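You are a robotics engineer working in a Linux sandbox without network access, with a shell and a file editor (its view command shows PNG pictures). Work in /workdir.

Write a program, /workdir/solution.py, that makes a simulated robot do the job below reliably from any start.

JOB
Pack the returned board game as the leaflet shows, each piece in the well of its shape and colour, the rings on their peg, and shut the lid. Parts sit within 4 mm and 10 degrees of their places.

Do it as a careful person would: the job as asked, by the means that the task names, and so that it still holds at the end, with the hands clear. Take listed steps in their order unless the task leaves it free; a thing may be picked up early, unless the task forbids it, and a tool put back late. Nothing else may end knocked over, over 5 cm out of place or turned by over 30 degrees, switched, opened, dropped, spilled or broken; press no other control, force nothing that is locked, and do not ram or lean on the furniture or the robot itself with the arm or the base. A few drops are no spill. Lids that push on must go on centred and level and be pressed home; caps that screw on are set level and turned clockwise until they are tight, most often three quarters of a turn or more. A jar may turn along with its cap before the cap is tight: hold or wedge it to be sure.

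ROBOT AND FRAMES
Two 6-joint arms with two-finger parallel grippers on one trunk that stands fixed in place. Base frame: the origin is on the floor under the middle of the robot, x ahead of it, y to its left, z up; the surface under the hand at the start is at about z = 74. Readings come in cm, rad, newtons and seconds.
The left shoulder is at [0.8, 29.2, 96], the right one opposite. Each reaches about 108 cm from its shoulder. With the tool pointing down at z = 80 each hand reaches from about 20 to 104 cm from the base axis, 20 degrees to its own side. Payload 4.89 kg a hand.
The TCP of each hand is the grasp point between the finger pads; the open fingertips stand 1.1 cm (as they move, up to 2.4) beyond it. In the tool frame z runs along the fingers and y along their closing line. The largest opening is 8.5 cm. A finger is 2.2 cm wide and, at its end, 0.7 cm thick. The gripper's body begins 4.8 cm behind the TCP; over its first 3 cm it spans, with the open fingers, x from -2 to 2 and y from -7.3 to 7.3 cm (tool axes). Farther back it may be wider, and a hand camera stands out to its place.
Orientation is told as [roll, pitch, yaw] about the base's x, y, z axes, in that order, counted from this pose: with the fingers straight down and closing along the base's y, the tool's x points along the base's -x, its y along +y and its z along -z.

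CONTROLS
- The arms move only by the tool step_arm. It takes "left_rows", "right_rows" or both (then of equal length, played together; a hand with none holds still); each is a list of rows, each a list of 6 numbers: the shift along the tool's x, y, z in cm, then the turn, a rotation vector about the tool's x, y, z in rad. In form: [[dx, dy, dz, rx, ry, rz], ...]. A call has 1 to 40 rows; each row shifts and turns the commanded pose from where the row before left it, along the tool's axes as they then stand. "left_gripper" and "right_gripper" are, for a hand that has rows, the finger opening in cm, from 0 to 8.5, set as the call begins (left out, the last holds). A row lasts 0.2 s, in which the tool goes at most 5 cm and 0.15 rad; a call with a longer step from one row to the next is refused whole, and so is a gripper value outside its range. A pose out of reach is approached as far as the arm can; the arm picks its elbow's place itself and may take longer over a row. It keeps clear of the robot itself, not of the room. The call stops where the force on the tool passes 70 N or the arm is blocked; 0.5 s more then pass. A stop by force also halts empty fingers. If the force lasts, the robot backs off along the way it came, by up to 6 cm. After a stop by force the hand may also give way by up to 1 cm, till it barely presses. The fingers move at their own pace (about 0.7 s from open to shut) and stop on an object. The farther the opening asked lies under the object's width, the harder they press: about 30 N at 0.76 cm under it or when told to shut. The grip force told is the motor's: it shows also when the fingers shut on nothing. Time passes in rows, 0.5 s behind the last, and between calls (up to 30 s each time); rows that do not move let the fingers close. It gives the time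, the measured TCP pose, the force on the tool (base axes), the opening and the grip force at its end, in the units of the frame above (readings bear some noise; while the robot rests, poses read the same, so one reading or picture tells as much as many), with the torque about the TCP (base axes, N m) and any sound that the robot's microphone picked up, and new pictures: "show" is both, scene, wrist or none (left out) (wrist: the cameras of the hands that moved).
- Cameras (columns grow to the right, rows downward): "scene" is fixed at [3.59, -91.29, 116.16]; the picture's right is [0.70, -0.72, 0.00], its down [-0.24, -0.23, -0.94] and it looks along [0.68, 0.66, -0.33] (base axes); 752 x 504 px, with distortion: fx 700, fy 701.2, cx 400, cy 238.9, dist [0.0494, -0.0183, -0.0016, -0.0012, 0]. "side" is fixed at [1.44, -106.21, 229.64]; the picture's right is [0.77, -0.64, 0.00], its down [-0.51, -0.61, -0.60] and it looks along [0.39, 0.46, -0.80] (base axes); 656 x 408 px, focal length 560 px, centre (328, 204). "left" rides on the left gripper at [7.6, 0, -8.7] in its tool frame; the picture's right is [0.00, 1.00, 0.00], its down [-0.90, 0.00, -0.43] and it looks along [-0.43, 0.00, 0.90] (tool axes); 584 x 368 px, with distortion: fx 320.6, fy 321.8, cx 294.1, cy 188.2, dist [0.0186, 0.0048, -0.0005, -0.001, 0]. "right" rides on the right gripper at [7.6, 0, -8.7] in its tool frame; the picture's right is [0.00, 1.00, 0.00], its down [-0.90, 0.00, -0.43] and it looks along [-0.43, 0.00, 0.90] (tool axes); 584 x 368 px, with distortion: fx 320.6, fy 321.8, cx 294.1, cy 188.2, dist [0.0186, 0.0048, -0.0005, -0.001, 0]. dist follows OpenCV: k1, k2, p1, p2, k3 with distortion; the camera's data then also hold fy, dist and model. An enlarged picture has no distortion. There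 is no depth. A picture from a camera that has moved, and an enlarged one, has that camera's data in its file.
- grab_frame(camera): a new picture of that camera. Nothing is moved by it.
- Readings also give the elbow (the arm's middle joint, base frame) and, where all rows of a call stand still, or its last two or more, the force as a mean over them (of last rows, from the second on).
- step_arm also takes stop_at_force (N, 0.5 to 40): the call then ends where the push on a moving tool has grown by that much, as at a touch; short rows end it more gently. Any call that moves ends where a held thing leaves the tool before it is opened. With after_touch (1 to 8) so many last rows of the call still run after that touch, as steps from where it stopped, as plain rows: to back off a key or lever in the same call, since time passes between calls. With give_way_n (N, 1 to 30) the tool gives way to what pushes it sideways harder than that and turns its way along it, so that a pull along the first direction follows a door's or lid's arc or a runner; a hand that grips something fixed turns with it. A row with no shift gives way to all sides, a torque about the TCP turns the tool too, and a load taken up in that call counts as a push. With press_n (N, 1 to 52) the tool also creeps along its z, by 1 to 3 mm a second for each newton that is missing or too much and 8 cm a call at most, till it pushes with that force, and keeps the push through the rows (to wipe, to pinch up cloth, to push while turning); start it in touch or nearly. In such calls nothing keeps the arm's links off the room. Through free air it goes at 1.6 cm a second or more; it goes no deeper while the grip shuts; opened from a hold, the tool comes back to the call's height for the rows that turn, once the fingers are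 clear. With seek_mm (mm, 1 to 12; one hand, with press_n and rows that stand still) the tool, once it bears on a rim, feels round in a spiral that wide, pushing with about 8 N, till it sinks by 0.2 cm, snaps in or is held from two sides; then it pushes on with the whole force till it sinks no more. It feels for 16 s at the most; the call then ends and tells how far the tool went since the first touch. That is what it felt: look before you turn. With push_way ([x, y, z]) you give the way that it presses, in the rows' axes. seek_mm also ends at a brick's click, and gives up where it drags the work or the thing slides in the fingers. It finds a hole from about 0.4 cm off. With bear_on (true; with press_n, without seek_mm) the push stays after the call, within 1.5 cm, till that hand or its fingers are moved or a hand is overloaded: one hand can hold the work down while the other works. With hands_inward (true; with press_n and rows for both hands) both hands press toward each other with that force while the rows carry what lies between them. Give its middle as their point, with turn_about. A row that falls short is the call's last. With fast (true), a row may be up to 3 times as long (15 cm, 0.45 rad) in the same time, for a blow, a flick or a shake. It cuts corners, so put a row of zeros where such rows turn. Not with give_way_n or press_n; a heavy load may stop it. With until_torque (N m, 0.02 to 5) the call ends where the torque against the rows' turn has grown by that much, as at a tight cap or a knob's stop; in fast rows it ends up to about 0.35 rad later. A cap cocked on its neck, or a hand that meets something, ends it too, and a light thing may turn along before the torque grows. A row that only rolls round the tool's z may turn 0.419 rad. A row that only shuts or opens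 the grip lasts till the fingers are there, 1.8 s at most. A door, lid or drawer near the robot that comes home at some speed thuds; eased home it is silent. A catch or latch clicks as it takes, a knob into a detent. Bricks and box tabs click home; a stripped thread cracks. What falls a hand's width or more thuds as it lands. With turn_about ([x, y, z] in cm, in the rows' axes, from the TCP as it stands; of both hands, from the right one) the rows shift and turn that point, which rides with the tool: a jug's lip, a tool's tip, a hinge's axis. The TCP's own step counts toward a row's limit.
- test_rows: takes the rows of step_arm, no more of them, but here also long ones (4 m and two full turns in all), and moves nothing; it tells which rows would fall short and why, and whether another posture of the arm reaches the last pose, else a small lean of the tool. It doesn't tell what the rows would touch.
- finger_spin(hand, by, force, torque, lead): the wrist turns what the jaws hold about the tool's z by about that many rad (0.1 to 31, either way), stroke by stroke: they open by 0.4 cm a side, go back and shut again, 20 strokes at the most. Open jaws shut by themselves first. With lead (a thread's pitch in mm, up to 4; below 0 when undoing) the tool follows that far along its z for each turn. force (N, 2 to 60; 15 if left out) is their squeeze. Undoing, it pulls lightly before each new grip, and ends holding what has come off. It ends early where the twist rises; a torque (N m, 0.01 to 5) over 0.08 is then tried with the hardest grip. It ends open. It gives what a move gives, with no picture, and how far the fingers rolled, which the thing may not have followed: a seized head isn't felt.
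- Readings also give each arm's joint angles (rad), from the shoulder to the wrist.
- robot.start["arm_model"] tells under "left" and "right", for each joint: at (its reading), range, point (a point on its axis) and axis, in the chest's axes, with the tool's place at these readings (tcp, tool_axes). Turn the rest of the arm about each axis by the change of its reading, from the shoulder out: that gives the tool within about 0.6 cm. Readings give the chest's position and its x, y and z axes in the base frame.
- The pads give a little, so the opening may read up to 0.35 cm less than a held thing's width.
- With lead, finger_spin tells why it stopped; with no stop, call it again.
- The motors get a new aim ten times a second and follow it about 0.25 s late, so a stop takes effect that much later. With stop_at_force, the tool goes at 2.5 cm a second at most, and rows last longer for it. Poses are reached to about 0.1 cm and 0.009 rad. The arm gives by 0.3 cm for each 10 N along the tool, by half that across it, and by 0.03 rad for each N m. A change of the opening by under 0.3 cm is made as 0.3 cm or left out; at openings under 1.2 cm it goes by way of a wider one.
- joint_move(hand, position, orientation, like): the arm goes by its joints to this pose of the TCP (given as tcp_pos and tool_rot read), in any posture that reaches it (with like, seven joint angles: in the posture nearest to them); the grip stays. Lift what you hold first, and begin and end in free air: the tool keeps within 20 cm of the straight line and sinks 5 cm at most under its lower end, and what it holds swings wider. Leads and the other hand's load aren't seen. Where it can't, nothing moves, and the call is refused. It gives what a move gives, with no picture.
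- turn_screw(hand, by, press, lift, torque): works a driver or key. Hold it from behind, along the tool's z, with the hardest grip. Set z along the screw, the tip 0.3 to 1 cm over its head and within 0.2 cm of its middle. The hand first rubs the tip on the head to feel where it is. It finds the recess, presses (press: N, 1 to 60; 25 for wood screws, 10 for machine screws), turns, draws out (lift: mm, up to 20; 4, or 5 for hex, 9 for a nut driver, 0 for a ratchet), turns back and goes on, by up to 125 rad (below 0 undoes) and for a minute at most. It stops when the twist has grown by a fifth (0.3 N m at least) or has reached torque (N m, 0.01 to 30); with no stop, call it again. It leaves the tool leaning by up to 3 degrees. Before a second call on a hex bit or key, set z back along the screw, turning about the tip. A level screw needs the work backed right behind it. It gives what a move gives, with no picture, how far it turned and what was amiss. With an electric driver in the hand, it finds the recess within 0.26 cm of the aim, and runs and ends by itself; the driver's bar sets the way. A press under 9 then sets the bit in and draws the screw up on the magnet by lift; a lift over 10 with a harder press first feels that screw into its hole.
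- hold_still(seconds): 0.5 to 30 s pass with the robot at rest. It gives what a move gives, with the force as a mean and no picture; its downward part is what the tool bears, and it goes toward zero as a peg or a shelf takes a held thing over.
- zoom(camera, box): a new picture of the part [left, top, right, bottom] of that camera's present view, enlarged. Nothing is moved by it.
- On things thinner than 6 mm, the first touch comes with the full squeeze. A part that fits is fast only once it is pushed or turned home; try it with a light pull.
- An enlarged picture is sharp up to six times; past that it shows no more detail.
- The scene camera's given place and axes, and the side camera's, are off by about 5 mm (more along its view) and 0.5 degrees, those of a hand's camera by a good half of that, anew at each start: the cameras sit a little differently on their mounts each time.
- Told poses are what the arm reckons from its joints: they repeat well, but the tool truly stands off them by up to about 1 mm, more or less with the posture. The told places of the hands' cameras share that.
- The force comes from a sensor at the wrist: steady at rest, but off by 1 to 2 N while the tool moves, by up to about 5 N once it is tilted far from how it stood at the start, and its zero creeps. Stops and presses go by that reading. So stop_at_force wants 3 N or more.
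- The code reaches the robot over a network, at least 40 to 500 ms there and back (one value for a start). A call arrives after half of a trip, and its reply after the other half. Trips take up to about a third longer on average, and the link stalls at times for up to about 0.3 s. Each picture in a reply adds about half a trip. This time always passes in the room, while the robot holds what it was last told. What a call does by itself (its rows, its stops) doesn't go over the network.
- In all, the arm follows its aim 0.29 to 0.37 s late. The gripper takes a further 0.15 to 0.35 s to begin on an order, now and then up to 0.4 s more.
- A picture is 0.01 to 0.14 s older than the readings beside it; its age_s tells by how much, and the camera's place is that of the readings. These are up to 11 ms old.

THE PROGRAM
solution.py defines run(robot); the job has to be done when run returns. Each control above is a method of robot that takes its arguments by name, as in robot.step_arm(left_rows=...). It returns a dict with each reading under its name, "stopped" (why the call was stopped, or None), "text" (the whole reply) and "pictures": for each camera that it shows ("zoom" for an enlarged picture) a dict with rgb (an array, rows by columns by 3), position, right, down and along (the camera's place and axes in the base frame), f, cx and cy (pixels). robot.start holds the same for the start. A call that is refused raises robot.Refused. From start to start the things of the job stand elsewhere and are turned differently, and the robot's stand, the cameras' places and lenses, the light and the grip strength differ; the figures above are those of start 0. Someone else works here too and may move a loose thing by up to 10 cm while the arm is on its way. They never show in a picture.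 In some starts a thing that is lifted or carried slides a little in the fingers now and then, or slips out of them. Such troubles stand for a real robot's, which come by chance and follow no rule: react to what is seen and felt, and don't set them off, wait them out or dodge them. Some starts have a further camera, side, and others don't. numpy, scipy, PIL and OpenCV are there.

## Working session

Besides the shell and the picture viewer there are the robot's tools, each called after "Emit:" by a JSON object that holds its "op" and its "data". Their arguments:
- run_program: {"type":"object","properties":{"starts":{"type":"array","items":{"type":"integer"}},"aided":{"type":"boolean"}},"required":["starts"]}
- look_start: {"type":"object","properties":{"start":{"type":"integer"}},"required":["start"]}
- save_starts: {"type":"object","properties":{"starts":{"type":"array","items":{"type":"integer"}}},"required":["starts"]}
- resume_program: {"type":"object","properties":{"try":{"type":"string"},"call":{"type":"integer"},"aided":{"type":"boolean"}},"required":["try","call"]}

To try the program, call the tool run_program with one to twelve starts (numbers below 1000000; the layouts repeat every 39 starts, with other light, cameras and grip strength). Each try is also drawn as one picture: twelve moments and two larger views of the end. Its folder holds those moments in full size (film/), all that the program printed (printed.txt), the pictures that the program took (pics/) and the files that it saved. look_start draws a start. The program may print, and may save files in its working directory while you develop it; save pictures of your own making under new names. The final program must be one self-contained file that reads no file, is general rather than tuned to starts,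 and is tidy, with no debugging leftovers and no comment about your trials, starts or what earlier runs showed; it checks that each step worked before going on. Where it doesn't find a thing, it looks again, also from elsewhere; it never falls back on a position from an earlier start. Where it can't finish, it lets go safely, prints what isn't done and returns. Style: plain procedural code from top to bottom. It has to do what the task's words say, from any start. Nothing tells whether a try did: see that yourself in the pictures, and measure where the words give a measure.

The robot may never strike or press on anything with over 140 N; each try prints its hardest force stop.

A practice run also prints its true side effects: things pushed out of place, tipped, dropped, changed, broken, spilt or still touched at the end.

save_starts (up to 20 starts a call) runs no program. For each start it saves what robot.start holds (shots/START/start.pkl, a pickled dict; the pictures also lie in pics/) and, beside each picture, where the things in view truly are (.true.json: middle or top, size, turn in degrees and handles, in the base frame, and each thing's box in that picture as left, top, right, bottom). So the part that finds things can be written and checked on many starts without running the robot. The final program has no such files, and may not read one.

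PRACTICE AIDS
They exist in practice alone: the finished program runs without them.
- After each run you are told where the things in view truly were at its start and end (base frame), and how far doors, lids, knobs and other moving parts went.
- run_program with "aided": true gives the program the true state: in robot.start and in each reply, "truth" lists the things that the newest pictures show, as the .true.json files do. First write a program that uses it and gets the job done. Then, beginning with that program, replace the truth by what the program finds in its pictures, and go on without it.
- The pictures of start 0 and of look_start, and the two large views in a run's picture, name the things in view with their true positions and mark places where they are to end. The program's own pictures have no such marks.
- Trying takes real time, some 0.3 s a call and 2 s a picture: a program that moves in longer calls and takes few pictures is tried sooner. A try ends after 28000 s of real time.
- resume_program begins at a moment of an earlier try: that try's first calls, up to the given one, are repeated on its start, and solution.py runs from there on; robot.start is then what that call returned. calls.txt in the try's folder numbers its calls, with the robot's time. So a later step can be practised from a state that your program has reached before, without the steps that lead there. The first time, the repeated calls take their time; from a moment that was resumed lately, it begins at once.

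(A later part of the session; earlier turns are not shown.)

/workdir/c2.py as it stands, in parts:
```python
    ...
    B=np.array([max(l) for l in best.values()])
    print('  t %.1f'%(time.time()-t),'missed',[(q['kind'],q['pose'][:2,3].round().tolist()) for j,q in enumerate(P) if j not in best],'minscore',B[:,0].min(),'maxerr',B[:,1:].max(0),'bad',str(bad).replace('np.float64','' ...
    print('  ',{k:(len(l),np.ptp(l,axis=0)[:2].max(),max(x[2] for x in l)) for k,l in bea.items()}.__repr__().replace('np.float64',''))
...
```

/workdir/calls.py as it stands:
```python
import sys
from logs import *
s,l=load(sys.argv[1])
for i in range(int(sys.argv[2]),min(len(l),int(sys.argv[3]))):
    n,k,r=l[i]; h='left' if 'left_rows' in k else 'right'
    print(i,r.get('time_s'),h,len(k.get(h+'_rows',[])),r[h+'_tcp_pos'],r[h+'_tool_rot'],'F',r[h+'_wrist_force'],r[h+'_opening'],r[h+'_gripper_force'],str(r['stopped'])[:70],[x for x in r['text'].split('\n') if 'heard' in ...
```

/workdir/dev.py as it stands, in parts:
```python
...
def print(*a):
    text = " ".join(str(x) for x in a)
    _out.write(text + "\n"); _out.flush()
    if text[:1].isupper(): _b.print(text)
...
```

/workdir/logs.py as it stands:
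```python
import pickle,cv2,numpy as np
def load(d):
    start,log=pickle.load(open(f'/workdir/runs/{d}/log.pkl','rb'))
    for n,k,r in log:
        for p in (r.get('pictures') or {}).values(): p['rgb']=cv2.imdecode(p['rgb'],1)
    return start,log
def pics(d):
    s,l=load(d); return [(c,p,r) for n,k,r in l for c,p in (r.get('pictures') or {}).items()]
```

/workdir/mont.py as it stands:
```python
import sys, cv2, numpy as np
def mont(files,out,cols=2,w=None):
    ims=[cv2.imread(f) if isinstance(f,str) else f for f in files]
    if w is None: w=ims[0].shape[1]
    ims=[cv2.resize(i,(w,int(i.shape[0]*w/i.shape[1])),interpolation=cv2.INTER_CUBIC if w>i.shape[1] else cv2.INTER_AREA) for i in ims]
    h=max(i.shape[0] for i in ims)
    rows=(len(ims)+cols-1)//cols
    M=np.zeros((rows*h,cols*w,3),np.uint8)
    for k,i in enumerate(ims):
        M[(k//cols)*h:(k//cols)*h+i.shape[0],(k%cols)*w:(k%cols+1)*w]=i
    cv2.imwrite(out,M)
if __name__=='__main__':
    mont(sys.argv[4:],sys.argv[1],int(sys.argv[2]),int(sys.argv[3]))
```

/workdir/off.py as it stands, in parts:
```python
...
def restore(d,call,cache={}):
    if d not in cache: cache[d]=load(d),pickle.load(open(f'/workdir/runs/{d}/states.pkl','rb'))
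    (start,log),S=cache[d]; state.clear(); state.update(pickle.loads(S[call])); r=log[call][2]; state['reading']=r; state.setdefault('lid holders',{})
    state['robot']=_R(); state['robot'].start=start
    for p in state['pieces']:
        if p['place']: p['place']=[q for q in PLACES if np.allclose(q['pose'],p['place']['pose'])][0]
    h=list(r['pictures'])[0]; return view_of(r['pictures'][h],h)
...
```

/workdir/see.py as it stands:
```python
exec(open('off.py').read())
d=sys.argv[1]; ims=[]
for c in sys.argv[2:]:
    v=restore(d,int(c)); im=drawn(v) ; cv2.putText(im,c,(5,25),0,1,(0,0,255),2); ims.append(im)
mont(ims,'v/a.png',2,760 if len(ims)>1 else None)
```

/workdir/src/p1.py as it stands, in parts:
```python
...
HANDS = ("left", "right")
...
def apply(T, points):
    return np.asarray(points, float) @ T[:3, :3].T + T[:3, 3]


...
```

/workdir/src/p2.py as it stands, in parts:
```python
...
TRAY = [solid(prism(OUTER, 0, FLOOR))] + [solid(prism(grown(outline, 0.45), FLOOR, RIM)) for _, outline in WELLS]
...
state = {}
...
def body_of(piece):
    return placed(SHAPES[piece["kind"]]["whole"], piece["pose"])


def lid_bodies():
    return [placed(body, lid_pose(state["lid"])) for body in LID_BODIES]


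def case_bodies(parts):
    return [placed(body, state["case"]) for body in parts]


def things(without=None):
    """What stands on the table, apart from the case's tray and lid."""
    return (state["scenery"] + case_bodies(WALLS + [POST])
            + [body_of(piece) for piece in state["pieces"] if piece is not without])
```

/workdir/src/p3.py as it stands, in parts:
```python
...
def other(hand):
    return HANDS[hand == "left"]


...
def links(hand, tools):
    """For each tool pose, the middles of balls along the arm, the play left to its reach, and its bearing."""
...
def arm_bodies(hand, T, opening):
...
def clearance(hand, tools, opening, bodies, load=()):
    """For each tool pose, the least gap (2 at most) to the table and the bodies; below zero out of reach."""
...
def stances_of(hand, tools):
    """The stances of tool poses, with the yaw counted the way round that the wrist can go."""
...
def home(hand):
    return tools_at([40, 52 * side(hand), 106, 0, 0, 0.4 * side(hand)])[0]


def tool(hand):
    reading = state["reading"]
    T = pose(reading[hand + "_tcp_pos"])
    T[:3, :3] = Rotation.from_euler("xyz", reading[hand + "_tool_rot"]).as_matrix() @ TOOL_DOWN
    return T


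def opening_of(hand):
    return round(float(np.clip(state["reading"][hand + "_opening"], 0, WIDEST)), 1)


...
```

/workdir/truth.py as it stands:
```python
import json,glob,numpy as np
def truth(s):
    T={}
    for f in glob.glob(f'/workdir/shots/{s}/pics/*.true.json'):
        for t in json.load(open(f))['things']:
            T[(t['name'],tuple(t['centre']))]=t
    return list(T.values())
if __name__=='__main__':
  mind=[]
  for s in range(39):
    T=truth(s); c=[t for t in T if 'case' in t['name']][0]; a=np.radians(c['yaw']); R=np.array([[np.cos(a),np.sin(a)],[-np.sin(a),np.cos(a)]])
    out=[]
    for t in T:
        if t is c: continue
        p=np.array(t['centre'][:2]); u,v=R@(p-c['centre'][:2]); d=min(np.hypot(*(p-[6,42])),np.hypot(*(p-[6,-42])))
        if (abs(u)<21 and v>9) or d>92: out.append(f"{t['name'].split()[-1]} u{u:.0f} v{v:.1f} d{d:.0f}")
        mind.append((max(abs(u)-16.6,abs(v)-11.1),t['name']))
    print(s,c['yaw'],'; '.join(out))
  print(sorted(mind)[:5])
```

Emit:
{"op": "run_program", "data": {"starts": [1,2,5,7,8,10]}}

```text
start 1: the program ran to its end; ended at 716 s after 275 calls; force stops 0; side effects: none; picture: runs/013_start1/film.png
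truly, at the start (base frame, cm): wooden game case middle [70.2, -11.0, 76.2], turned -6.0 degrees; purple card pack middle [65.3, 49.3, 76.1], turned -95.0 degrees; teal card pack middle [92.1, -51.5, 76.1], turned -72.0 degrees; white die middle [72.7, 22.6, 74.9], turned -146.0 degrees; white die middle [78.9, 9.2, 74.9], turned 120.0 degrees; red boat middle [84.6, 32.4, 75.3], turned 85.0 degrees; blue boat middle [75.8, -40.4, 75.3], turned -147.0 degrees; green boat middle [66.3, 22.0, 75.3], turned -132.0 degrees; yellow boat middle [94.5, -11.6, 75.3], turned -39.0 degrees; island tile middle [55.8, 26.3, 74.9], turned 62.0 degrees; island tile middle [89.3, -30.8, 74.9], turned -90.0 degrees; island tile middle [82.8, 41.7, 74.9], turned 14.0 degrees; life ring middle [56.7, 40.8, 74.5], turned 98.0 degrees; life ring middle [62.0, 34.4, 74.5], turned 93.0 degrees; life ring middle [88.5, -42.2, 74.5], turned -175.0 degrees; sand timer middle [60.4, -36.2, 76.2], turned -130.0 degrees
truly, at the end (base frame, cm): wooden game case middle [70.6, -11.3, 76.2], turned -7.0 degrees; purple card pack middle [58.8, -17.2, 76.7], turned -6.0 degrees; teal card pack middle [67.5, -18.2, 76.7], turned -7.0 degrees; white die middle [75.5, -19.2, 75.5], turned -97.0 degrees; white die middle [81.2, -19.8, 75.5], turned 173.0 degrees; red boat middle [58.9, -12.0, 75.9], turned -7.0 degrees; blue boat middle [66.5, -13.0, 75.9], turned -7.0 degrees; green boat middle [74.1, -14.0, 75.9], turned -7.0 degrees; yellow boat middle [81.7, -14.9, 75.9], turned -7.0 degrees; island tile middle [55.8, 26.3, 74.9], turned 62.0 degrees; island tile middle [89.3, -30.8, 74.9], turned -90.0 degrees; island tile middle [82.8, 41.7, 74.9], turned 14.0 degrees; life ring middle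 [56.8, 41.3, 74.5], turned 96.0 degrees; life ring middle [62.0, 34.4, 74.5], turned 93.0 degrees; life ring middle [82.5, -8.7, 75.1], turned -166.0 degrees; sand timer middle [77.3, -9.3, 76.8], turned -127.0 degrees
STUCK
Not done: the orange ring is not in its place.
Not done: the orange ring is not in its place.
Not done: the green island is not in its place.
Not done: the green island is not in its place.
Not done: the green island is not in its place.
Not done: the red beacon is not in its place.
Not done: the blue beacon is not in its place.
Not done: the green beacon is not in its place.
Not done: the yellow beacon is not in its place.
LID failed None
LID failed None
LID failed None
Not done: the lid is not shut.
Took 722 s real, 275 calls

start 2: the program ran to its end; ended at 1213 s after 381 calls; force stops 0; side effects: none; picture: runs/013_start2/film.png
truly, at the start (base frame, cm): wooden game case middle [72.3, -0.2, 76.2], turned 180.0 degrees; purple card pack middle [60.6, 19.2, 76.1], turned 80.0 degrees; teal card pack middle [75.6, -30.8, 76.1], turned 11.0 degrees; white die middle [77.6, 33.9, 74.9], turned 79.0 degrees; white die middle [80.6, 17.5, 74.9], turned -104.0 degrees; red boat middle [62.9, 42.8, 75.3], turned 162.0 degrees; blue boat middle [97.4, -3.8, 75.3], turned 141.0 degrees; green boat middle [88.9, 18.2, 75.3], turned 98.0 degrees; yellow boat middle [73.3, -41.9, 75.3], turned 172.0 degrees; island tile middle [74.3, 19.2, 74.9], turned 72.0 degrees; island tile middle [78.7, -51.1, 74.9], turned 144.0 degrees; island tile middle [71.9, 37.5, 74.9], turned 166.0 degrees; life ring middle [88.5, 37.2, 74.5], turned -26.0 degrees; life ring middle [60.1, 32.1, 74.5], turned -56.0 degrees; life ring middle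 [56.3, -37.6, 74.5], turned 62.0 degrees; sand timer middle [71.5, -17.5, 76.2], turned 67.0 degrees
truly, at the end (base frame, cm): wooden game case middle [70.6, -2.5, 76.2], turned 172.0 degrees; purple card pack middle [82.2, 1.6, 76.1], turned -8.0 degrees; teal card pack middle [73.6, 2.6, 76.2], turned -8.0 degrees; white die middle [60.2, 6.3, 75.5], turned 83.0 degrees; white die middle [65.9, 5.5, 75.5], turned -98.0 degrees; red boat middle [82.4, -1.8, 75.9], turned 172.0 degrees; blue boat middle [74.7, -0.8, 75.9], turned 172.0 degrees; green boat middle [67.1, 0.2, 75.9], turned 172.0 degrees; yellow boat middle [59.5, 1.4, 75.9], turned 172.0 degrees; island tile middle [74.3, 19.2, 74.9], turned 72.0 degrees; island tile middle [78.7, -51.1, 74.9], turned 144.0 degrees; island tile middle [71.9, 37.5, 74.9], turned 166.0 degrees; life ring middle [58.5, -4.9, 76.1], turned -38.0 degrees; life ring middle [58.6, -4.8, 75.1], turned -62.0 degrees; life ring middle [60.3, -1.6, 75.5], turned -94.0 degrees; red beacon middle [91.1, -37.4, 76.1], turned 119.0 degrees
Not done: the orange ring is not in its place.
Not done: the orange ring is not in its place.
Not done: the orange ring is not in its place.
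Not done: the green island is not in its place.
Not done: the green island is not in its place.
Not done: the green island is not in its place.
Not done: the red beacon is not in its place.
Not done: the blue beacon is not in its place.
Not done: the green beacon is not in its place.
Not done: the yellow beacon is not in its place.
LID failed None
LID failed None
LID failed None
Not done: the lid is not shut.
Took 1580 s real, 381 calls

start 5: the program ran to its end; ended at 688 s after 271 calls; force stops 0; side effects: none; picture: runs/013_start5/film.png
truly, at the start (base frame, cm): wooden game case middle [73.9, -5.6, 76.2], turned -84.0 degrees; purple card pack middle [66.2, 45.0, 76.1], turned 155.0 degrees; teal card pack middle [58.3, -37.2, 76.1], turned 124.0 degrees; white die middle [73.8, 26.5, 74.9], turned 62.0 degrees; white die middle [87.9, 39.2, 74.9], turned -145.0 degrees; red boat middle [66.2, 15.6, 75.3], turned -24.0 degrees; blue boat middle [66.6, -35.8, 75.3], turned -162.0 degrees; green boat middle [59.0, 22.8, 75.3], turned 153.0 degrees; yellow boat middle [90.4, -32.0, 75.3], turned -130.0 degrees; island tile middle [79.8, 33.7, 74.9], turned -64.0 degrees; island tile middle [56.1, -4.3, 74.9], turned 80.0 degrees; island tile middle [63.1, 31.4, 74.9], turned 114.0 degrees; life ring middle [57.0, 9.0, 74.5], turned 152.0 degrees; life ring middle [83.0, 16.8, 74.5], turned 157.0 degrees; life ring middle [71.9, -41.3, 74.5], turned 16.0 degrees; sand timer middle [81.5, -34.9, 76.2], turned -18.0 degrees
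truly, at the end (base frame, cm): wooden game case middle [73.8, -5.6, 76.2], turned -84.0 degrees; purple card pack middle [65.5, 4.6, 76.7], turned 96.0 degrees; teal card pack middle [66.4, -4.3, 76.7], turned 96.0 degrees; white die middle [67.2, -12.2, 75.5], turned 96.0 degrees; white die middle [67.8, -17.8, 75.5], turned -173.0 degrees; red boat middle [70.4, 5.6, 75.9], turned -84.0 degrees; blue boat middle [71.2, -2.1, 75.9], turned -84.0 degrees; green boat middle [72.0, -9.7, 75.9], turned -84.0 degrees; yellow boat middle [72.8, -17.4, 75.9], turned -84.0 degrees; island tile middle [79.8, 33.7, 74.9], turned -64.0 degrees; island tile middle [56.1, -4.3, 74.9], turned 80.0 degrees; island tile middle [63.1, 31.4, 74.9], turned 114.0 degrees; life ring middle [78.9, -16.7, 76.1], turned 156.0 degrees; life ring middle [79.0, -16.8, 77.1], turned 142.0 degrees; life ring middle [79.0, -16.7, 75.1], turned 21.0 degrees; sand timer middle [77.3, -11.6, 76.8], turned -24.0 degrees
Not done: the green island is not in its place.
Not done: the green island is not in its place.
Not done: the green island is not in its place.
Not done: the red beacon is not in its place.
Not done: the blue beacon is not in its place.
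Not done: the green beacon is not in its place.
Not done: the yellow beacon is not in its place.
LID failed None
LID failed None
LID failed None
Not done: the lid is not shut.
Took 733 s real, 271 calls

start 7: the program ran to its end; ended at 7137 s after 2233 calls; force stops 1, the hardest at 70 N; side effects: none; picture: runs/013_start7/film.png
truly, at the start (base frame, cm): wooden game case middle [73.1, -5.1, 76.2], turned -89.0 degrees; purple card pack middle [75.2, 32.9, 76.1], turned 137.0 degrees; teal card pack middle [67.9, -51.3, 76.1], turned -28.0 degrees; white die middle [79.8, 15.7, 74.9], turned 88.0 degrees; white die middle [76.9, 25.1, 74.9], turned -149.0 degrees; red boat middle [62.4, 17.9, 75.3], turned -8.0 degrees; blue boat middle [57.3, -43.6, 75.3], turned 63.0 degrees; green boat middle [62.9, 26.0, 75.3], turned 123.0 degrees; yellow boat middle [76.3, -43.7, 75.3], turned 164.0 degrees; island tile middle [71.1, 20.1, 74.9], turned 20.0 degrees; island tile middle [63.6, -28.7, 74.9], turned -126.0 degrees; island tile middle [78.8, 42.4, 74.9], turned -92.0 degrees; life ring middle [55.5, 36.4, 74.5], turned 128.0 degrees; life ring middle [90.8, 7.1, 74.5], turned 1.0 degrees; life ring middle [92.9, -20.0, 74.5], turned -172.0 degrees; sand timer middle [56.6, -28.4, 76.2], turned 99.0 degrees
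truly, at the end (base frame, cm): wooden game case middle [74.3, -5.5, 76.2], turned -91.0 degrees; purple card pack middle [67.1, 5.5, 76.7], turned 89.0 degrees; teal card pack middle [67.1, -3.3, 76.7], turned -90.0 degrees; white die middle [66.9, -17.0, 75.5], turned 89.0 degrees; white die middle [67.1, -11.3, 75.5], turned 179.0 degrees; red boat middle [72.1, 6.1, 75.9], turned -91.0 degrees; blue boat middle [72.1, -1.6, 75.9], turned -91.0 degrees; green boat middle [71.9, -9.3, 75.9], turned -90.0 degrees; yellow boat middle [71.9, -17.0, 75.9], turned -91.0 degrees; island tile middle [61.7, 17.7, 74.9], turned 157.0 degrees; island tile middle [58.0, -27.9, 74.9], turned 150.0 degrees; island tile middle [78.8, 42.4, 74.9], turned -92.0 degrees; life ring middle [78.2, -17.2, 75.1], turned 89.0 degrees; life ring middle [75.8, -15.1, 75.8], turned 5.0 degrees; life ring middle [78.2, -17.2, 76.1], turned -174.0 degrees; sand timer middle [77.0, -11.9, 76.8], turned 90.0 degrees
The yellow boat slipped out of the fingers.
The green island slipped out of the fingers.
solution.py:894: RuntimeWarning: Mean of empty slice.
  bite = np.r_[pad[pad[:, 2] < low + 1.3 * depth, :2].mean(0), low + depth]
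  ret = um.true_divide(
Not done: the green island is not in its place.
Not done: the green island is not in its place.
Not done: the green island is not in its place.
Took 9843 s real, 2233 calls

start 8: the program ran to its end; ended at 966 s after 341 calls; force stops 0; side effects: none; picture: runs/013_start8/film.png
truly, at the start (base frame, cm): wooden game case middle [81.2, -6.0, 76.2], turned -90.0 degrees; purple card pack middle [63.1, 16.3, 76.1], turned 63.0 degrees; teal card pack middle [88.2, -48.2, 76.1], turned -167.0 degrees; white die middle [78.8, 46.0, 74.9], turned -134.0 degrees; white die middle [86.1, 17.5, 74.9], turned -63.0 degrees; red boat middle [74.1, 24.9, 75.3], turned 20.0 degrees; blue boat middle [90.8, -28.0, 75.3], turned -126.0 degrees; green boat middle [69.7, 32.6, 75.3], turned -88.0 degrees; yellow boat middle [95.0, -44.5, 75.3], turned -111.0 degrees; island tile middle [72.9, 17.9, 74.9], turned 34.0 degrees; island tile middle [66.1, -30.2, 74.9], turned -112.0 degrees; island tile middle [82.0, 39.0, 74.9], turned -18.0 degrees; life ring middle [92.2, 20.4, 74.5], turned -11.0 degrees; life ring middle [80.8, 16.7, 74.5], turned 77.0 degrees; life ring middle [93.1, -35.5, 74.5], turned 63.0 degrees; sand timer middle [86.8, -41.2, 76.2], turned -81.0 degrees
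truly, at the end (base frame, cm): wooden game case middle [81.7, -6.6, 76.2], turned -90.0 degrees; purple card pack middle [74.5, 4.5, 76.7], turned 90.0 degrees; teal card pack middle [74.4, -4.4, 76.7], turned -90.0 degrees; white die middle [74.5, -18.0, 75.5], turned 180.0 degrees; white die middle [74.4, -12.3, 75.5], turned -90.0 degrees; red boat middle [79.5, 4.9, 75.9], turned -90.0 degrees; blue boat middle [79.5, -2.7, 75.9], turned -89.0 degrees; green boat middle [79.4, -10.4, 75.9], turned -90.0 degrees; yellow boat middle [79.4, -18.2, 75.9], turned -90.0 degrees; island tile middle [84.5, 5.2, 75.5], turned 30.0 degrees; island tile middle [84.4, -1.4, 75.5], turned -90.0 degrees; island tile middle [84.5, -8.0, 75.5], turned -30.0 degrees; life ring middle [85.6, -18.2, 77.1], turned -15.0 degrees; life ring middle [85.6, -18.2, 76.1], turned 104.0 degrees; life ring middle [85.6, -18.2, 75.1], turned 64.0 degrees; sand timer middle [84.4, -13.0, 76.8], turned -91.0 degrees
The blue beacon slipped out of the fingers.
Not done: the blue beacon is not in its place.
Not done: the green beacon is not in its place.
Not done: the yellow beacon is not in its place.
LID failed None
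LID failed None
Not done: the lid is not shut.
Took 989 s real, 341 calls

start 10: the program ran to its end; ended at 970 s after 391 calls; force stops 0; side effects: none; picture: runs/013_start10/film.png
truly, at the start (base frame, cm): wooden game case middle [75.7, 3.9, 76.2], turned -90.0 degrees; purple card pack middle [82.3, 36.5, 76.1], turned -19.0 degrees; teal card pack middle [94.1, -33.1, 76.1], turned -78.0 degrees; white die middle [72.1, 35.6, 74.9], turned 116.0 degrees; white die middle [82.2, 56.0, 74.9], turned 33.0 degrees; red boat middle [86.3, 45.4, 75.3], turned 98.0 degrees; blue boat middle [82.4, -16.7, 75.3], turned -171.0 degrees; green boat middle [75.1, 50.3, 75.3], turned 77.0 degrees; yellow boat middle [79.0, -26.5, 75.3], turned 56.0 degrees; island tile middle [64.1, 43.3, 74.9], turned 90.0 degrees; island tile middle [55.5, -12.1, 74.9], turned 91.0 degrees; island tile middle [77.3, 29.4, 74.9], turned -74.0 degrees; life ring middle [62.4, 31.0, 74.5], turned 101.0 degrees; life ring middle [55.2, 22.5, 74.5], turned -47.0 degrees; life ring middle [63.9, -29.5, 74.5], turned 95.0 degrees; sand timer middle [73.6, -30.8, 76.2], turned -6.0 degrees
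truly, at the end (base frame, cm): wooden game case middle [75.7, 3.9, 76.2], turned -90.0 degrees; purple card pack middle [68.5, 14.8, 76.7], turned -90.0 degrees; teal card pack middle [68.5, 6.2, 76.7], turned -90.0 degrees; white die middle [68.5, -2.0, 75.5], turned 90.0 degrees; white die middle [68.6, -7.6, 75.5], turned 1.0 degrees; red boat middle [73.5, 15.5, 75.9], turned -89.0 degrees; blue boat middle [73.5, 7.8, 75.9], turned -90.0 degrees; green boat middle [73.6, 0.1, 75.9], turned -90.0 degrees; yellow boat middle [73.5, -7.7, 75.9], turned -90.0 degrees; island tile middle [78.6, 2.5, 75.5], turned 90.0 degrees; island tile middle [78.5, 9.2, 75.5], turned 90.0 degrees; island tile middle [78.5, 15.8, 75.5], turned -90.0 degrees; life ring middle [79.7, -7.7, 77.1], turned 101.0 degrees; life ring middle [79.7, -7.6, 76.1], turned -47.0 degrees; life ring middle [79.8, -7.7, 75.1], turned 98.0 degrees; sand timer middle [78.5, -2.3, 76.8], turned -30.0 degrees
Took 963 s real, 391 calls
```

```bash
cd /workdir; f() { sed 's/np.float64//g; s/stopped in row/r/' | cut -c1-130; }; echo == 1; grep -v "picture at" runs/013_start1/dev.txt | sed -n '/^black sand/,/^green isl/p' | f | head -70; echo == 5; grep -v "picture at" runs/013_start5/dev.txt | tac | sed '/^orange ring/q' | tac | f | head -24
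```

```text
== 1
black sand timer 571.3
   take right [ 60.4 -36.3] 0 0.0 0.0 0
   search sand timer [ 64. -34.  75.] 150 right
   take right [ 60.4 -36.2] 0.57 0.04 0.05 0
   load 0.78 0.78 [ 0.02 -0.02  0.  ] [ 0. -0. -0.]
   case 203 0.91 [-0.    0.04]
   load 0.65 0.65 [-0.02 -0.05  0.  ] [-0.  0. -0.]
   case 188 0.8 [0.02 0.01]
   down r 13 [ 0.04  0.02 -0.02]
   case 207 0.92 [ 0.01 -0.04]
   seated 0.74 [ 0.01 -0.01]
orange ring 617.3
   take right [ 88.5 -42.1] 0.85 0.13 0.0 8
   load 1.02 1.02 [-0.01 -0.06 -0.  ] [-0. -0. -0.]
   case 102 0.86 [-0.    0.05]
   load 0.97 0.97 [ 0.   -0.08 -0.  ] [ 0. -0. -0.]
   case 101 0.7 [-0.01  0.  ]
   down r 9  [ 0.06 -0.    3.51]
   load 0.99 0.99 [ 0.01 -0.06 -0.  ] [ 0. -0. -0.]
   case 103 0.86 [ 0.01 -0.02]
   down r 32 [0.06 0.04 0.02]
   case 92 0.83 [-0.02  0.02]
   seated 0.82 [ 0.05 -0.  ]
orange ring 663.0
   take right [56.6 41. ] 0.93 0.19 0.0 16
   bad grip None 3.0 1.2
   take right [56.7 40.8] 0.9 0.35 0.0 16
   load 0.89 0.89 [ 0.01 -0.06 -0.  ] [-0. -0. -0.]
   load 0.9 0.9 [-0.   -0.07 -0.  ] [-0. -0. -0.]
   load 0.91 0.91 [ 0.01 -0.06  0.  ] [-0. -0. -0.]
   load 0.92 0.92 [ 0.   -0.06  0.  ] [-0. -0. -0.]
   load 0.9 0.9 [ 0.   -0.07  0.  ] [-0. -0. -0.]
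   load 0.92 0.92 [-0.   -0.06  0.  ] [-0. -0. -0.]
STUCK
   no way None
   no way None
   no way None
   no way None
   no way None
   no way None
   no way None
   no way None
   no way None
   no way None
orange ring 716.0
   no way None
   no way None
   no way None
   no way None
   no way None
   no way None
   no way None
   no way None
   no way None
   no way None
   no way None
   no way None
green island 716.0
== 5
orange ring 630.0
   take left [83.  16.7] 0.92 0.03 0.0 16
   load 0.99 0.99 [-0.09 -0.05 -0.  ] [-0. -0. -0.]
   case 78 0.91 [-0.14 -0.13]
   load 0.89 0.89 [ 0.01 -0.06 -0.  ] [-0. -0. -0.]
   case 77 0.88 [-0.    0.02]
   down r 12 [0.05 0.01 1.08]
   load 0.58 1.02 [ 0.24 -0.09  0.07] [-0.   -0.19 -0.  ]
   case 71 0.87 [-0.02 -0.02]
   down r 10 [0.08 0.01 1.35]
  <call 267: r 2 (left hand): it sank and bears again, or is held from two sides; the comm>
   seek time_s: 682.3
left_tcp_pos: [79.21, -16.9, 79.14]
left_tool_rot: [0.012, -0.078, -0.412]
left_wrist_force: [-0.3, -0.7, 1.0]
left_mean force: [0.8, -1.01, 2.45]
left_moment: [0.06, 0.01, 0.02]
left_opening: 3.4
left_gripper_force: 16.7
left_joint angles: [0.541, 1.426, 0.0, 0.136, 1.639, 1.593, 0.127]
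left_elbow: [41.69, 19.8, 102.21]
right_tcp_pos: [39.9, -51.81, 106.09]
right_tool_rot: [-0.002,  [ 0.16 -0.09 -0.18]
   case 100 0.9 [-0.06  0.05]
```

```bash
cd /workdir && export OMP_NUM_THREADS=1; cat > why.py <<'E'
exec(open('off.py').read())
d=sys.argv[1]; S=pickle.load(open(f'runs/{d}/states.pkl','rb')); c=max(S) if len(sys.argv)<3 else int(sys.argv[2])
v=restore(d,c)
if len(sys.argv)<3: state['reading']=restore.__defaults__[0][d][0][1][-1][2]
for h in HANDS:
    T=tool(h)[None]; o=opening_of(h); L=state['load'][h]; load=apply(inv(T[0]),body_of(L)['corners']) if L else ()
    print(h,T[0,:3,3],stances_of(h,T)[0,3:],'play %.1f'%links(h,T)[1][0],{n:round(clearance(h,T,o,b,load)[0],2) for n,b in dict(table=[],lid=lid_bodies(),scen=state['scenery'],things=things(L),tray=case_bodies(TRAY),mate=arm_bodies(other(h),tool(other(h)),8.5),home=arm_bodies(other(h),home(other(h)),8.5)).items()}.__repr__().replace('np.float64',''),state['reading'][h+'_joint angles'])
E
for s in 1 2 5 8; do echo == $s; python3 why.py 013_start$s; done; python3 calls.py 013_start1 257 270
```

```text
== 1
left [ 40.04  52.02 106.02] [ 0.  -0.   0.4] play 13.2 {'table': (2.0), 'lid': (2.0), 'scen': (2.0), 'things': (2.0), 'tray': (2.0), 'mate': (2.0), 'home': (2.0)} [-0.674, -0.387, 0.0, 2.089, 1.703, 1.571, -0.278]
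right [56.73 41.11 82.85] [ 0.15 -0.23  0.54] play -0.2 {'table': (-1.0), 'lid': (-1.0), 'scen': (-1.0), 'things': (-1.0), 'tray': (-1.0), 'mate': (-1.0), 'home': (-1.0)} [0.908, 1.375, 0.0, 0.213, 1.848, 1.663, 0.356]
== 2
left [ 40.07  52.   106.02] [-0.    0.    0.39] play 13.2 {'table': (2.0), 'lid': (2.0), 'scen': (2.0), 'things': (2.0), 'tray': (2.0), 'mate': (2.0), 'home': (2.0)} [-0.672, -0.382, 0.0, 2.086, 1.7, 1.571, -0.278]
right [ 51.07 -21.62  95.25] [-0.42 -0.86 -1.09] play 2.7 {'table': (2.0), 'lid': (-0.87), 'scen': (2.0), 'things': (2.0), 'tray': (2.0), 'mate': (2.0), 'home': (2.0)} [0.475, 0.265, 0.0, 2.375, 3.346, 2.288, 1.29]
== 5
left [ 79.19 -16.76  82.78] [-0.02 -0.08 -0.41] play -0.7 {'table': (-1.0), 'lid': (-1.0), 'scen': (-1.0), 'things': (-1.0), 'tray': (-1.0), 'mate': (-1.0), 'home': (-1.0)} [0.539, 1.436, 0.0, 0.021, 1.538, 1.593, 0.126]
right [ 39.9  -51.81 106.08] [-0.   0.  -0.4] play 13.1 {'table': (2.0), 'lid': (2.0), 'scen': (2.0), 'things': (2.0), 'tray': (2.0), 'mate': (2.0), 'home': (2.0)} [-0.668, -0.391, 0.0, 2.091, 1.698, 1.573, -0.265]
== 8
left [ 40.06  51.98 106.02] [0.   0.   0.39] play 13.2 {'table': (2.0), 'lid': (2.0), 'scen': (2.0), 'things': (2.0), 'tray': (2.0), 'mate': (2.0), 'home': (2.0)} [-0.668, -0.386, 0.0, 2.089, 1.705, 1.576, -0.276]
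right [105.16  -6.01 105.84] [ 0.39 -0.8   3.14] play -0.2 {'table': (-1.0), 'lid': (-1.0), 'scen': (-1.0), 'things': (-1.0), 'tray': (-1.0), 'mate': (-1.0), 'home': (-1.0)} [0.169, 1.251, 0.0, 0.213, 2.334, 1.347, -2.864]
257 682.1 right 5 [56.5, 40.97, 77.32] [0.007, -0.283, 0.534] F [-2.0, 0.1, 5.8] 3.0 1.2 None []
258 684.6 right 5 [56.45, 41.01, 77.24] [0.007, -0.283, 0.534] F [-0.6, 0.4, -0.6] 4.72 0.2 None []
259 686.4 right 5 [56.73, 40.56, 82.57] [-0.004, -0.278, 0.538] F [-0.9, 0.9, -0.2] 4.72 0.1 None []
260 688.7 right 3 [56.6, 40.73, 82.96] [-0.004, -0.278, 0.538] F [-0.7, 0.7, -0.5] 4.72 0.1 None []
261 689.6 right 1 [56.6, 40.73, 82.98] [-0.004, -0.278, 0.538] F [-0.6, 0.7, -0.5] 4.72 0.1 None []
262 691.2 right 3 [56.7, 41.09, 83.07] [0.005, -0.276, 0.536] F [-0.8, 0.2, 0.1] 4.72 0.0 None []
263 694.5 right 13 [56.45, 41.32, 76.98] [0.007, -0.279, 0.545] F [-0.6, 0.7, 0.0] 4.72 0.0 None []
264 696.9 right 5 [56.57, 41.12, 76.79] [-0.002, -0.283, 0.539] F [-0.8, 0.8, 3.4] 3.48 18.5 None []
265 699.0 right 7 [56.71, 41.11, 82.93] [0.005, -0.272, 0.538] F [-0.7, 0.5, -0.5] 3.48 19.1 None []
266 700.0 right 1 [56.72, 41.11, 82.94] [0.005, -0.272, 0.538] F [-0.4, 0.6, -0.4] 3.48 18.8 None []
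267 701.3 right 1 [56.72, 41.11, 82.93] [0.005, -0.272, 0.538] F [-0.5, 0.7, -0.5] 3.48 18.6 None []
268 702.6 right 1 [56.72, 41.11, 82.94] [0.005, -0.272, 0.538] F [-0.7, 0.6, -0.3] 3.48 18.8 None []
269 703.9 right 1 [56.72, 41.11, 82.94] [0.005, -0.272, 0.538] F [-0.7, 0.9, -0.3] 3.48 18.8 None []
```

```bash
cd /workdir && cat > odd.py <<'E'
import sys,re
for d in sys.argv[1:]:
    print('==',d); head='';pic='';n=0
    for l in open(f'runs/{d}/dev.txt'):
        l=l.rstrip().replace('np.float64','').replace('stopped in row','r').replace('array','')
        m=re.match(r'  \[picture at call (\d+)',l)
        if m: pic=m[1]; continue
        if re.match(r'(white|purple|teal|red|blue|green|yellow|black|orange) ',l): head=l; continue
        w=l.replace('[',' ').replace(']',' ').split()
        if not w or w[0].startswith(('left_','right_')): continue
        try:
            if w[0]=='case' and float(w[2])>0.6 and max(abs(float(w[3])),abs(float(w[4])))<0.25: continue
            if w[0]=='load' and float(w[1])>0.6 and max(abs(float(x)) for x in w[3:6])<0.2: continue
            if w[0]=='take' and float(w[4])>0.5 and float(w[5])<1: continue
            if w[0]=='down' and abs(float(w[-1]))<0.3: continue
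            if w[0]=='seated' and float(w[1])>0.6 and max(abs(float(w[2])),abs(float(w[3])))<0.22: continue
            if w[0]=='calibrated' and float(w[3])>0.85: continue
        except Exception: pass
        if l==globals().get('prev'): continue
        prev=l
        if head: print(head); head=''
        print(f' {pic:>4}',l.strip()[:120]); n+=1
        if n>int(__import__('os').environ.get('N',40)): break
E
N=34 python3 odd.py 013_start2 013_start7;  N=22 python3 odd.py 013_start8 013_start1
```

```text
== 013_start2
   35 18 pieces
teal card pack 249.9
   97 load 0.62 0.91 [ 0.05 -0.03  0.28] [ 0.   -0.05  0.  ]
  100 down r 12 [-0.02 -0.02  0.36]
  104 down r 10 [0.02 0.06 0.37]
  104 seek time_s: 322.7
black sand timer 522.0
  179 search sand timer [ 72. -16.  75.] 150 None
  179 search sand timer [ 78. -16.  75.] 150 None
  179 search sand timer [ 66. -16.  75.] 150 None
  179 search sand timer [ 84. -16.  75.] 150 None
  179 search sand timer [ 60. -16.  75.] 150 None
  182 search sand timer [ 84. -22.  75.] 150 right
  182 no plan [(([ 71., -18.]), (0.45))]
  182 behind 1 17 ((15.223373741763593), 'left', ([ 1.  , 19.5 ,  0.96,  0.35,  1.  ]))
  188 case 126 0.21 [-0.1   0.02]
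  188 ajar ((0.15419083716050097), (0.6918877083360947)) False
  198 relayed [62. 18. 74.]
  208 raised 114.54855858629685 0.3709677419354839
orange ring 687.0
  239 down r 32 [0.16 0.03 1.19]
  243 down r 30 [0.17 0.02 1.21]
  243 <call 246: r 2 (right hand): the arm was blocked; the commanded pose is now the measured>
  243 seek time_s: 750.8
  248 case 55 0.89 [ 0.31 -0.08]
  248 down r 31 [ 0.21 -0.02  1.07]
  248 seek time_s: 775.3
  255 case 100 0.29 [ 0.   -0.19]
  258 case 78 0.29 [ 0.03 -0.13]
  258 down r 8  [0.06 0.08 3.73]
  262 case 78 0.31 [ 0.02 -0.16]
  262 down r 8  [ 0.02 -0.07  3.72]
  262 seek time_s: 813.4
  267 case 75 0.31 [-0.01 -0.19]
  267 down r 8  [-0.03  0.02  3.82]
  267 seek time_s: 837.8
  274 case 92 0.3 [ 0.03 -0.19]
  274 relayed [60.9 -3.9 78.3]
== 013_start7
   35 17 pieces
purple card pack 214.4
   76 load 0.56 0.82 [-0.01 -0.13  1.28] [ 0.    0.02 -0.  ]
yellow boat 430.7
  151 take right [ 76.2 -43.7] 0.45 0.12 0.0 0
  151 <call 156: r 19 (right hand): the held thing left the tool; the commanded pose is now th>
  151 The yellow boat slipped out of the fingers.
  151 at [ 72.1 -22.7  80.3] [17.4 -1.3  6.3] 452.9
orange ring 534.4
  201 case 103 0.86 [-0.15  0.28]
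  204 down r 12 [ 0.07 -0.    2.94]
  208 down r 18 [ 0.09 -0.05  2.16]
  208 <call 211: r 2 (left hand): the force on the tool passed its limit at 70 N (the readings>
  208 seek time_s: 594.7
orange ring 600.5
  214 no plan [(([ 93., -20.]), (0.75))]
  214 behind 1 262 ((15.223373741763593), 'left', ([-1.  , 19.5 ,  0.96,  0.  , -1.  ]))
  219 case 159 0.24 [-0.17  0.24]
  219 ajar ((0.14295745504899202), (0.8183478715474299)) False
  228 relayed [ 58. -38.  74.]
  243 relayed [80.  20.1 74. ]
  253 raised 116.20009037105747 0.5103916250983764
  262 case 100 0.84 [ 0.43 -0.02]
  265 down r 10 [0.03 0.03 2.4 ]
  269 load 0.66 1.04 [ 0.23 -0.01 -0.  ] [-0.   -0.11  0.  ]
orange ring 805.4
  274 search ring [92. -2. 75.] 150 None
  274 search ring [86.  0. 75.] 150 None
  277 search ring [98. -2. 75.] 150 left
  277 no plan [(([91.,  7.]), (0.73))]
  277 behind 1 111 ((12.838349952326963), 'right', ([ 1.  , 19.5 ,  0.96, -0.35, -1.  ]))
  282 case 170 0.11 [-0.26 -0.14]
  282 ajar ((0.14839823921800097), (0.4782608695652174)) False
  291 relayed [60.  20.  74.1]
  300 raised 118.36380176644361 0.42006359872803645
  309 case 94 0.18 [ 0.16 -0.52]
  312 case 91 0.19 [ 0.11 -0.49]
  312 down None [-0.02  0.04 -0.33]
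  317 case 94 0.2 [ 0.11 -0.51]
  317 seated 0.3 [0.15 0.  ]
== 013_start8
   35 19 pieces
blue boat 344.1
  128 load 0.66 0.92 [0.03 0.05 0.34] [ 0.   -0.02  0.01]
yellow boat 434.4
  162 load 0.64 0.98 [-0.3  -0.05  0.3 ] [-0.    0.01  0.  ]
blue beacon 807.8
  310 <call 312: r 3 (right hand): the held thing left the tool; the commanded pose is now the>
  310 The blue beacon slipped out of the fingers.
  310 at [88.5 -0.3 79. ] [-5.7  7.6  5. ] 830.6
  316 search beacon [94.  0. 75.] 150 None
  316 search beacon [94. -6. 75.] 150 None
  316 search beacon [94.  6. 75.] 150 None
  316 search beacon [100.   0.  75.] 150 None
  318 search beacon [88. 12. 75.] 150 right
  318 search beacon [100.  -6.  75.] 150 None
  318 search beacon [ 94. -12.  75.] 150 None
  318 search beacon [100.   6.  75.] 150 None
  318 search beacon [100. -12.  75.] 150 None
  321 search beacon [106.   0.  75.] 150 right
  321 search beacon [ 94. -18.  75.] 150 None
  321 search beacon [106.   6.  75.] 150 None
  321 search beacon [98. 20. 75.] 145 None
  321 search beacon [112.   2.  75.] 143 None
  321 no plan []
  321 behind 0 122 ((15.223373741763593), 'right', ([ 1.  , 19.5 ,  0.96, -0.35, -1.  ]))
  325 case 138 0.2 [ 0.13 -0.05]
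== 013_start1
   37 19 pieces
white die 179.9
   75 down r 8  [0.08 0.   0.62]
purple card pack 240.8
   98 down r 10 [-0.04  0.09  0.52]
teal card pack 296.7
  119 case 150 0.56 [-0.05  0.06]
green boat 443.8
  164 bad grip None 1.4 0.0
  171 take left [66.3 22.2] 0 0.0 0.0 0
  173 search boat [66. 18. 75.] 150 left
black sand timer 571.3
  213 take right [ 60.4 -36.3] 0 0.0 0.0 0
  215 search sand timer [ 64. -34.  75.] 150 right
orange ring 617.3
  242 down r 9  [ 0.06 -0.    3.51]
orange ring 663.0
  254 bad grip None 3.0 1.2
  271 STUCK
  271 no way None
yellow beacon 716.0
  271 Not done: the orange ring is not in its place.
  271 Not done: the green island is not in its place.
  271 Not done: the red beacon is not in its place.
  271 Not done: the blue beacon is not in its place.
  271 Not done: the green beacon is not in its place.
  271 Not done: the yellow beacon is not in its place.
  271 lid left [-1.   19.5   0.96  0.    1.  ]
  271 LID failed None
  271 lid left [-1.   19.5   0.96  0.35  1.  ]
  271 LID failed None
```

```bash
cd /workdir && export OMP_NUM_THREADS=1; grep -o "picture at call [0-9]*" runs/013_start2/dev.txt | awk '$4>170 && $4<260 {printf $4" "}'; python3 see.py 013_start2 179 188 208 227 239 248
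```

```text
171 174 179 182 188 190 198 208 211 217 220 225 228 236 239 243 248 255 258 Traceback (most recent call last):
  File "/workdir/see.py", line 4, in <module>
    v=restore(d,int(c)); im=drawn(v) ; cv2.putText(im,c,(5,25),0,1,(0,0,255),2); ims.append(im)
  File "<string>", line 30, in restore
KeyError: 227
```

View /workdir/v/a.png

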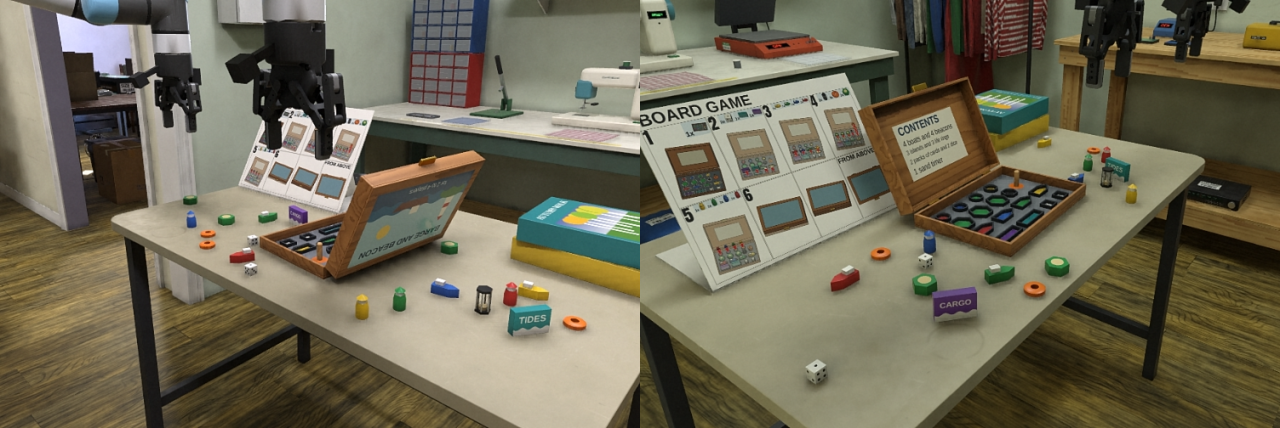

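```bash
cd /workdir && export OMP_NUM_THREADS=1; sed -i 's/2,760 if/2 if len(ims)<5 else 3,(700 if len(ims)<5 else 520) if/' see.py; python3 see.py 013_start2 179 188 208 228 239 248; sed -n '/^orange ring 687/,$p' runs/013_start2/dev.txt | grep -E "take|load|down" | head -8 | sed 's/stopped in row//'; python3 calls.py 013_start2 240 248 | cut -c1-130
```

```text
   take right [ 56.3 -37.7] 0.86 0.09 0.0 8
   load 0.98 0.98 [ 0.  0. -0.] [-0. -0. -0.]
   load 1.03 1.03 [ 0.01 -0.02 -0.  ] [ 0. -0.  0.]
   down  32 [0.16 0.03 1.19]
   load 1.01 1.01 [-0.   -0.01 -0.  ] [ 0. -0.  0.]
   down  30 [0.17 0.02 1.21]
   load 0.83 0.83 [-0.04 -0.02 -0.01] [ 0. -0.  0.]
   down  31 [ 0.21 -0.02  1.07]
240 728.9 right 3 [60.8, -4.25, 81.67] [0.005, 0.138, -0.271] F [0.3, -0.2, 0.9] 3.4 19.2 None []
241 736.1 right 34 [61.0, -4.19, 78.39] [0.005, 0.133, -0.274] F [0.2, -0.5, 0.1] 3.4 19.8 stopped in row 32 (right hand): the for
242 737.8 right 4 [60.84, -4.24, 81.39] [0.003, 0.136, -0.272] F [0.3, -0.2, 0.3] 3.4 19.2 None []
243 738.9 right 1 [60.83, -4.24, 81.38] [0.003, 0.136, -0.272] F [0.3, -0.4, 0.7] 3.4 19.0 None []
244 740.5 right 3 [60.84, -4.24, 81.68] [0.007, 0.145, -0.272] F [0.3, -0.1, 0.3] 3.4 18.9 None []
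245 747.2 right 34 [61.0, -4.22, 78.41] [0.011, 0.138, -0.277] F [-0.7, -1.1, -0.2] 3.4 19.2 stopped in row 30 (right hand): the f
246 750.8 right 2 [61.1, -4.0, 77.87] [0.014, 0.131, -0.278] F [-2.5, -0.7, 0.3] 3.4 19.7 stopped in row 2 (right hand): the arm w
247 752.4 right 4 [61.16, -4.08, 81.7] [0.016, 0.129, -0.279] F [0.2, -0.5, 0.4] 3.4 19.6 None []
```

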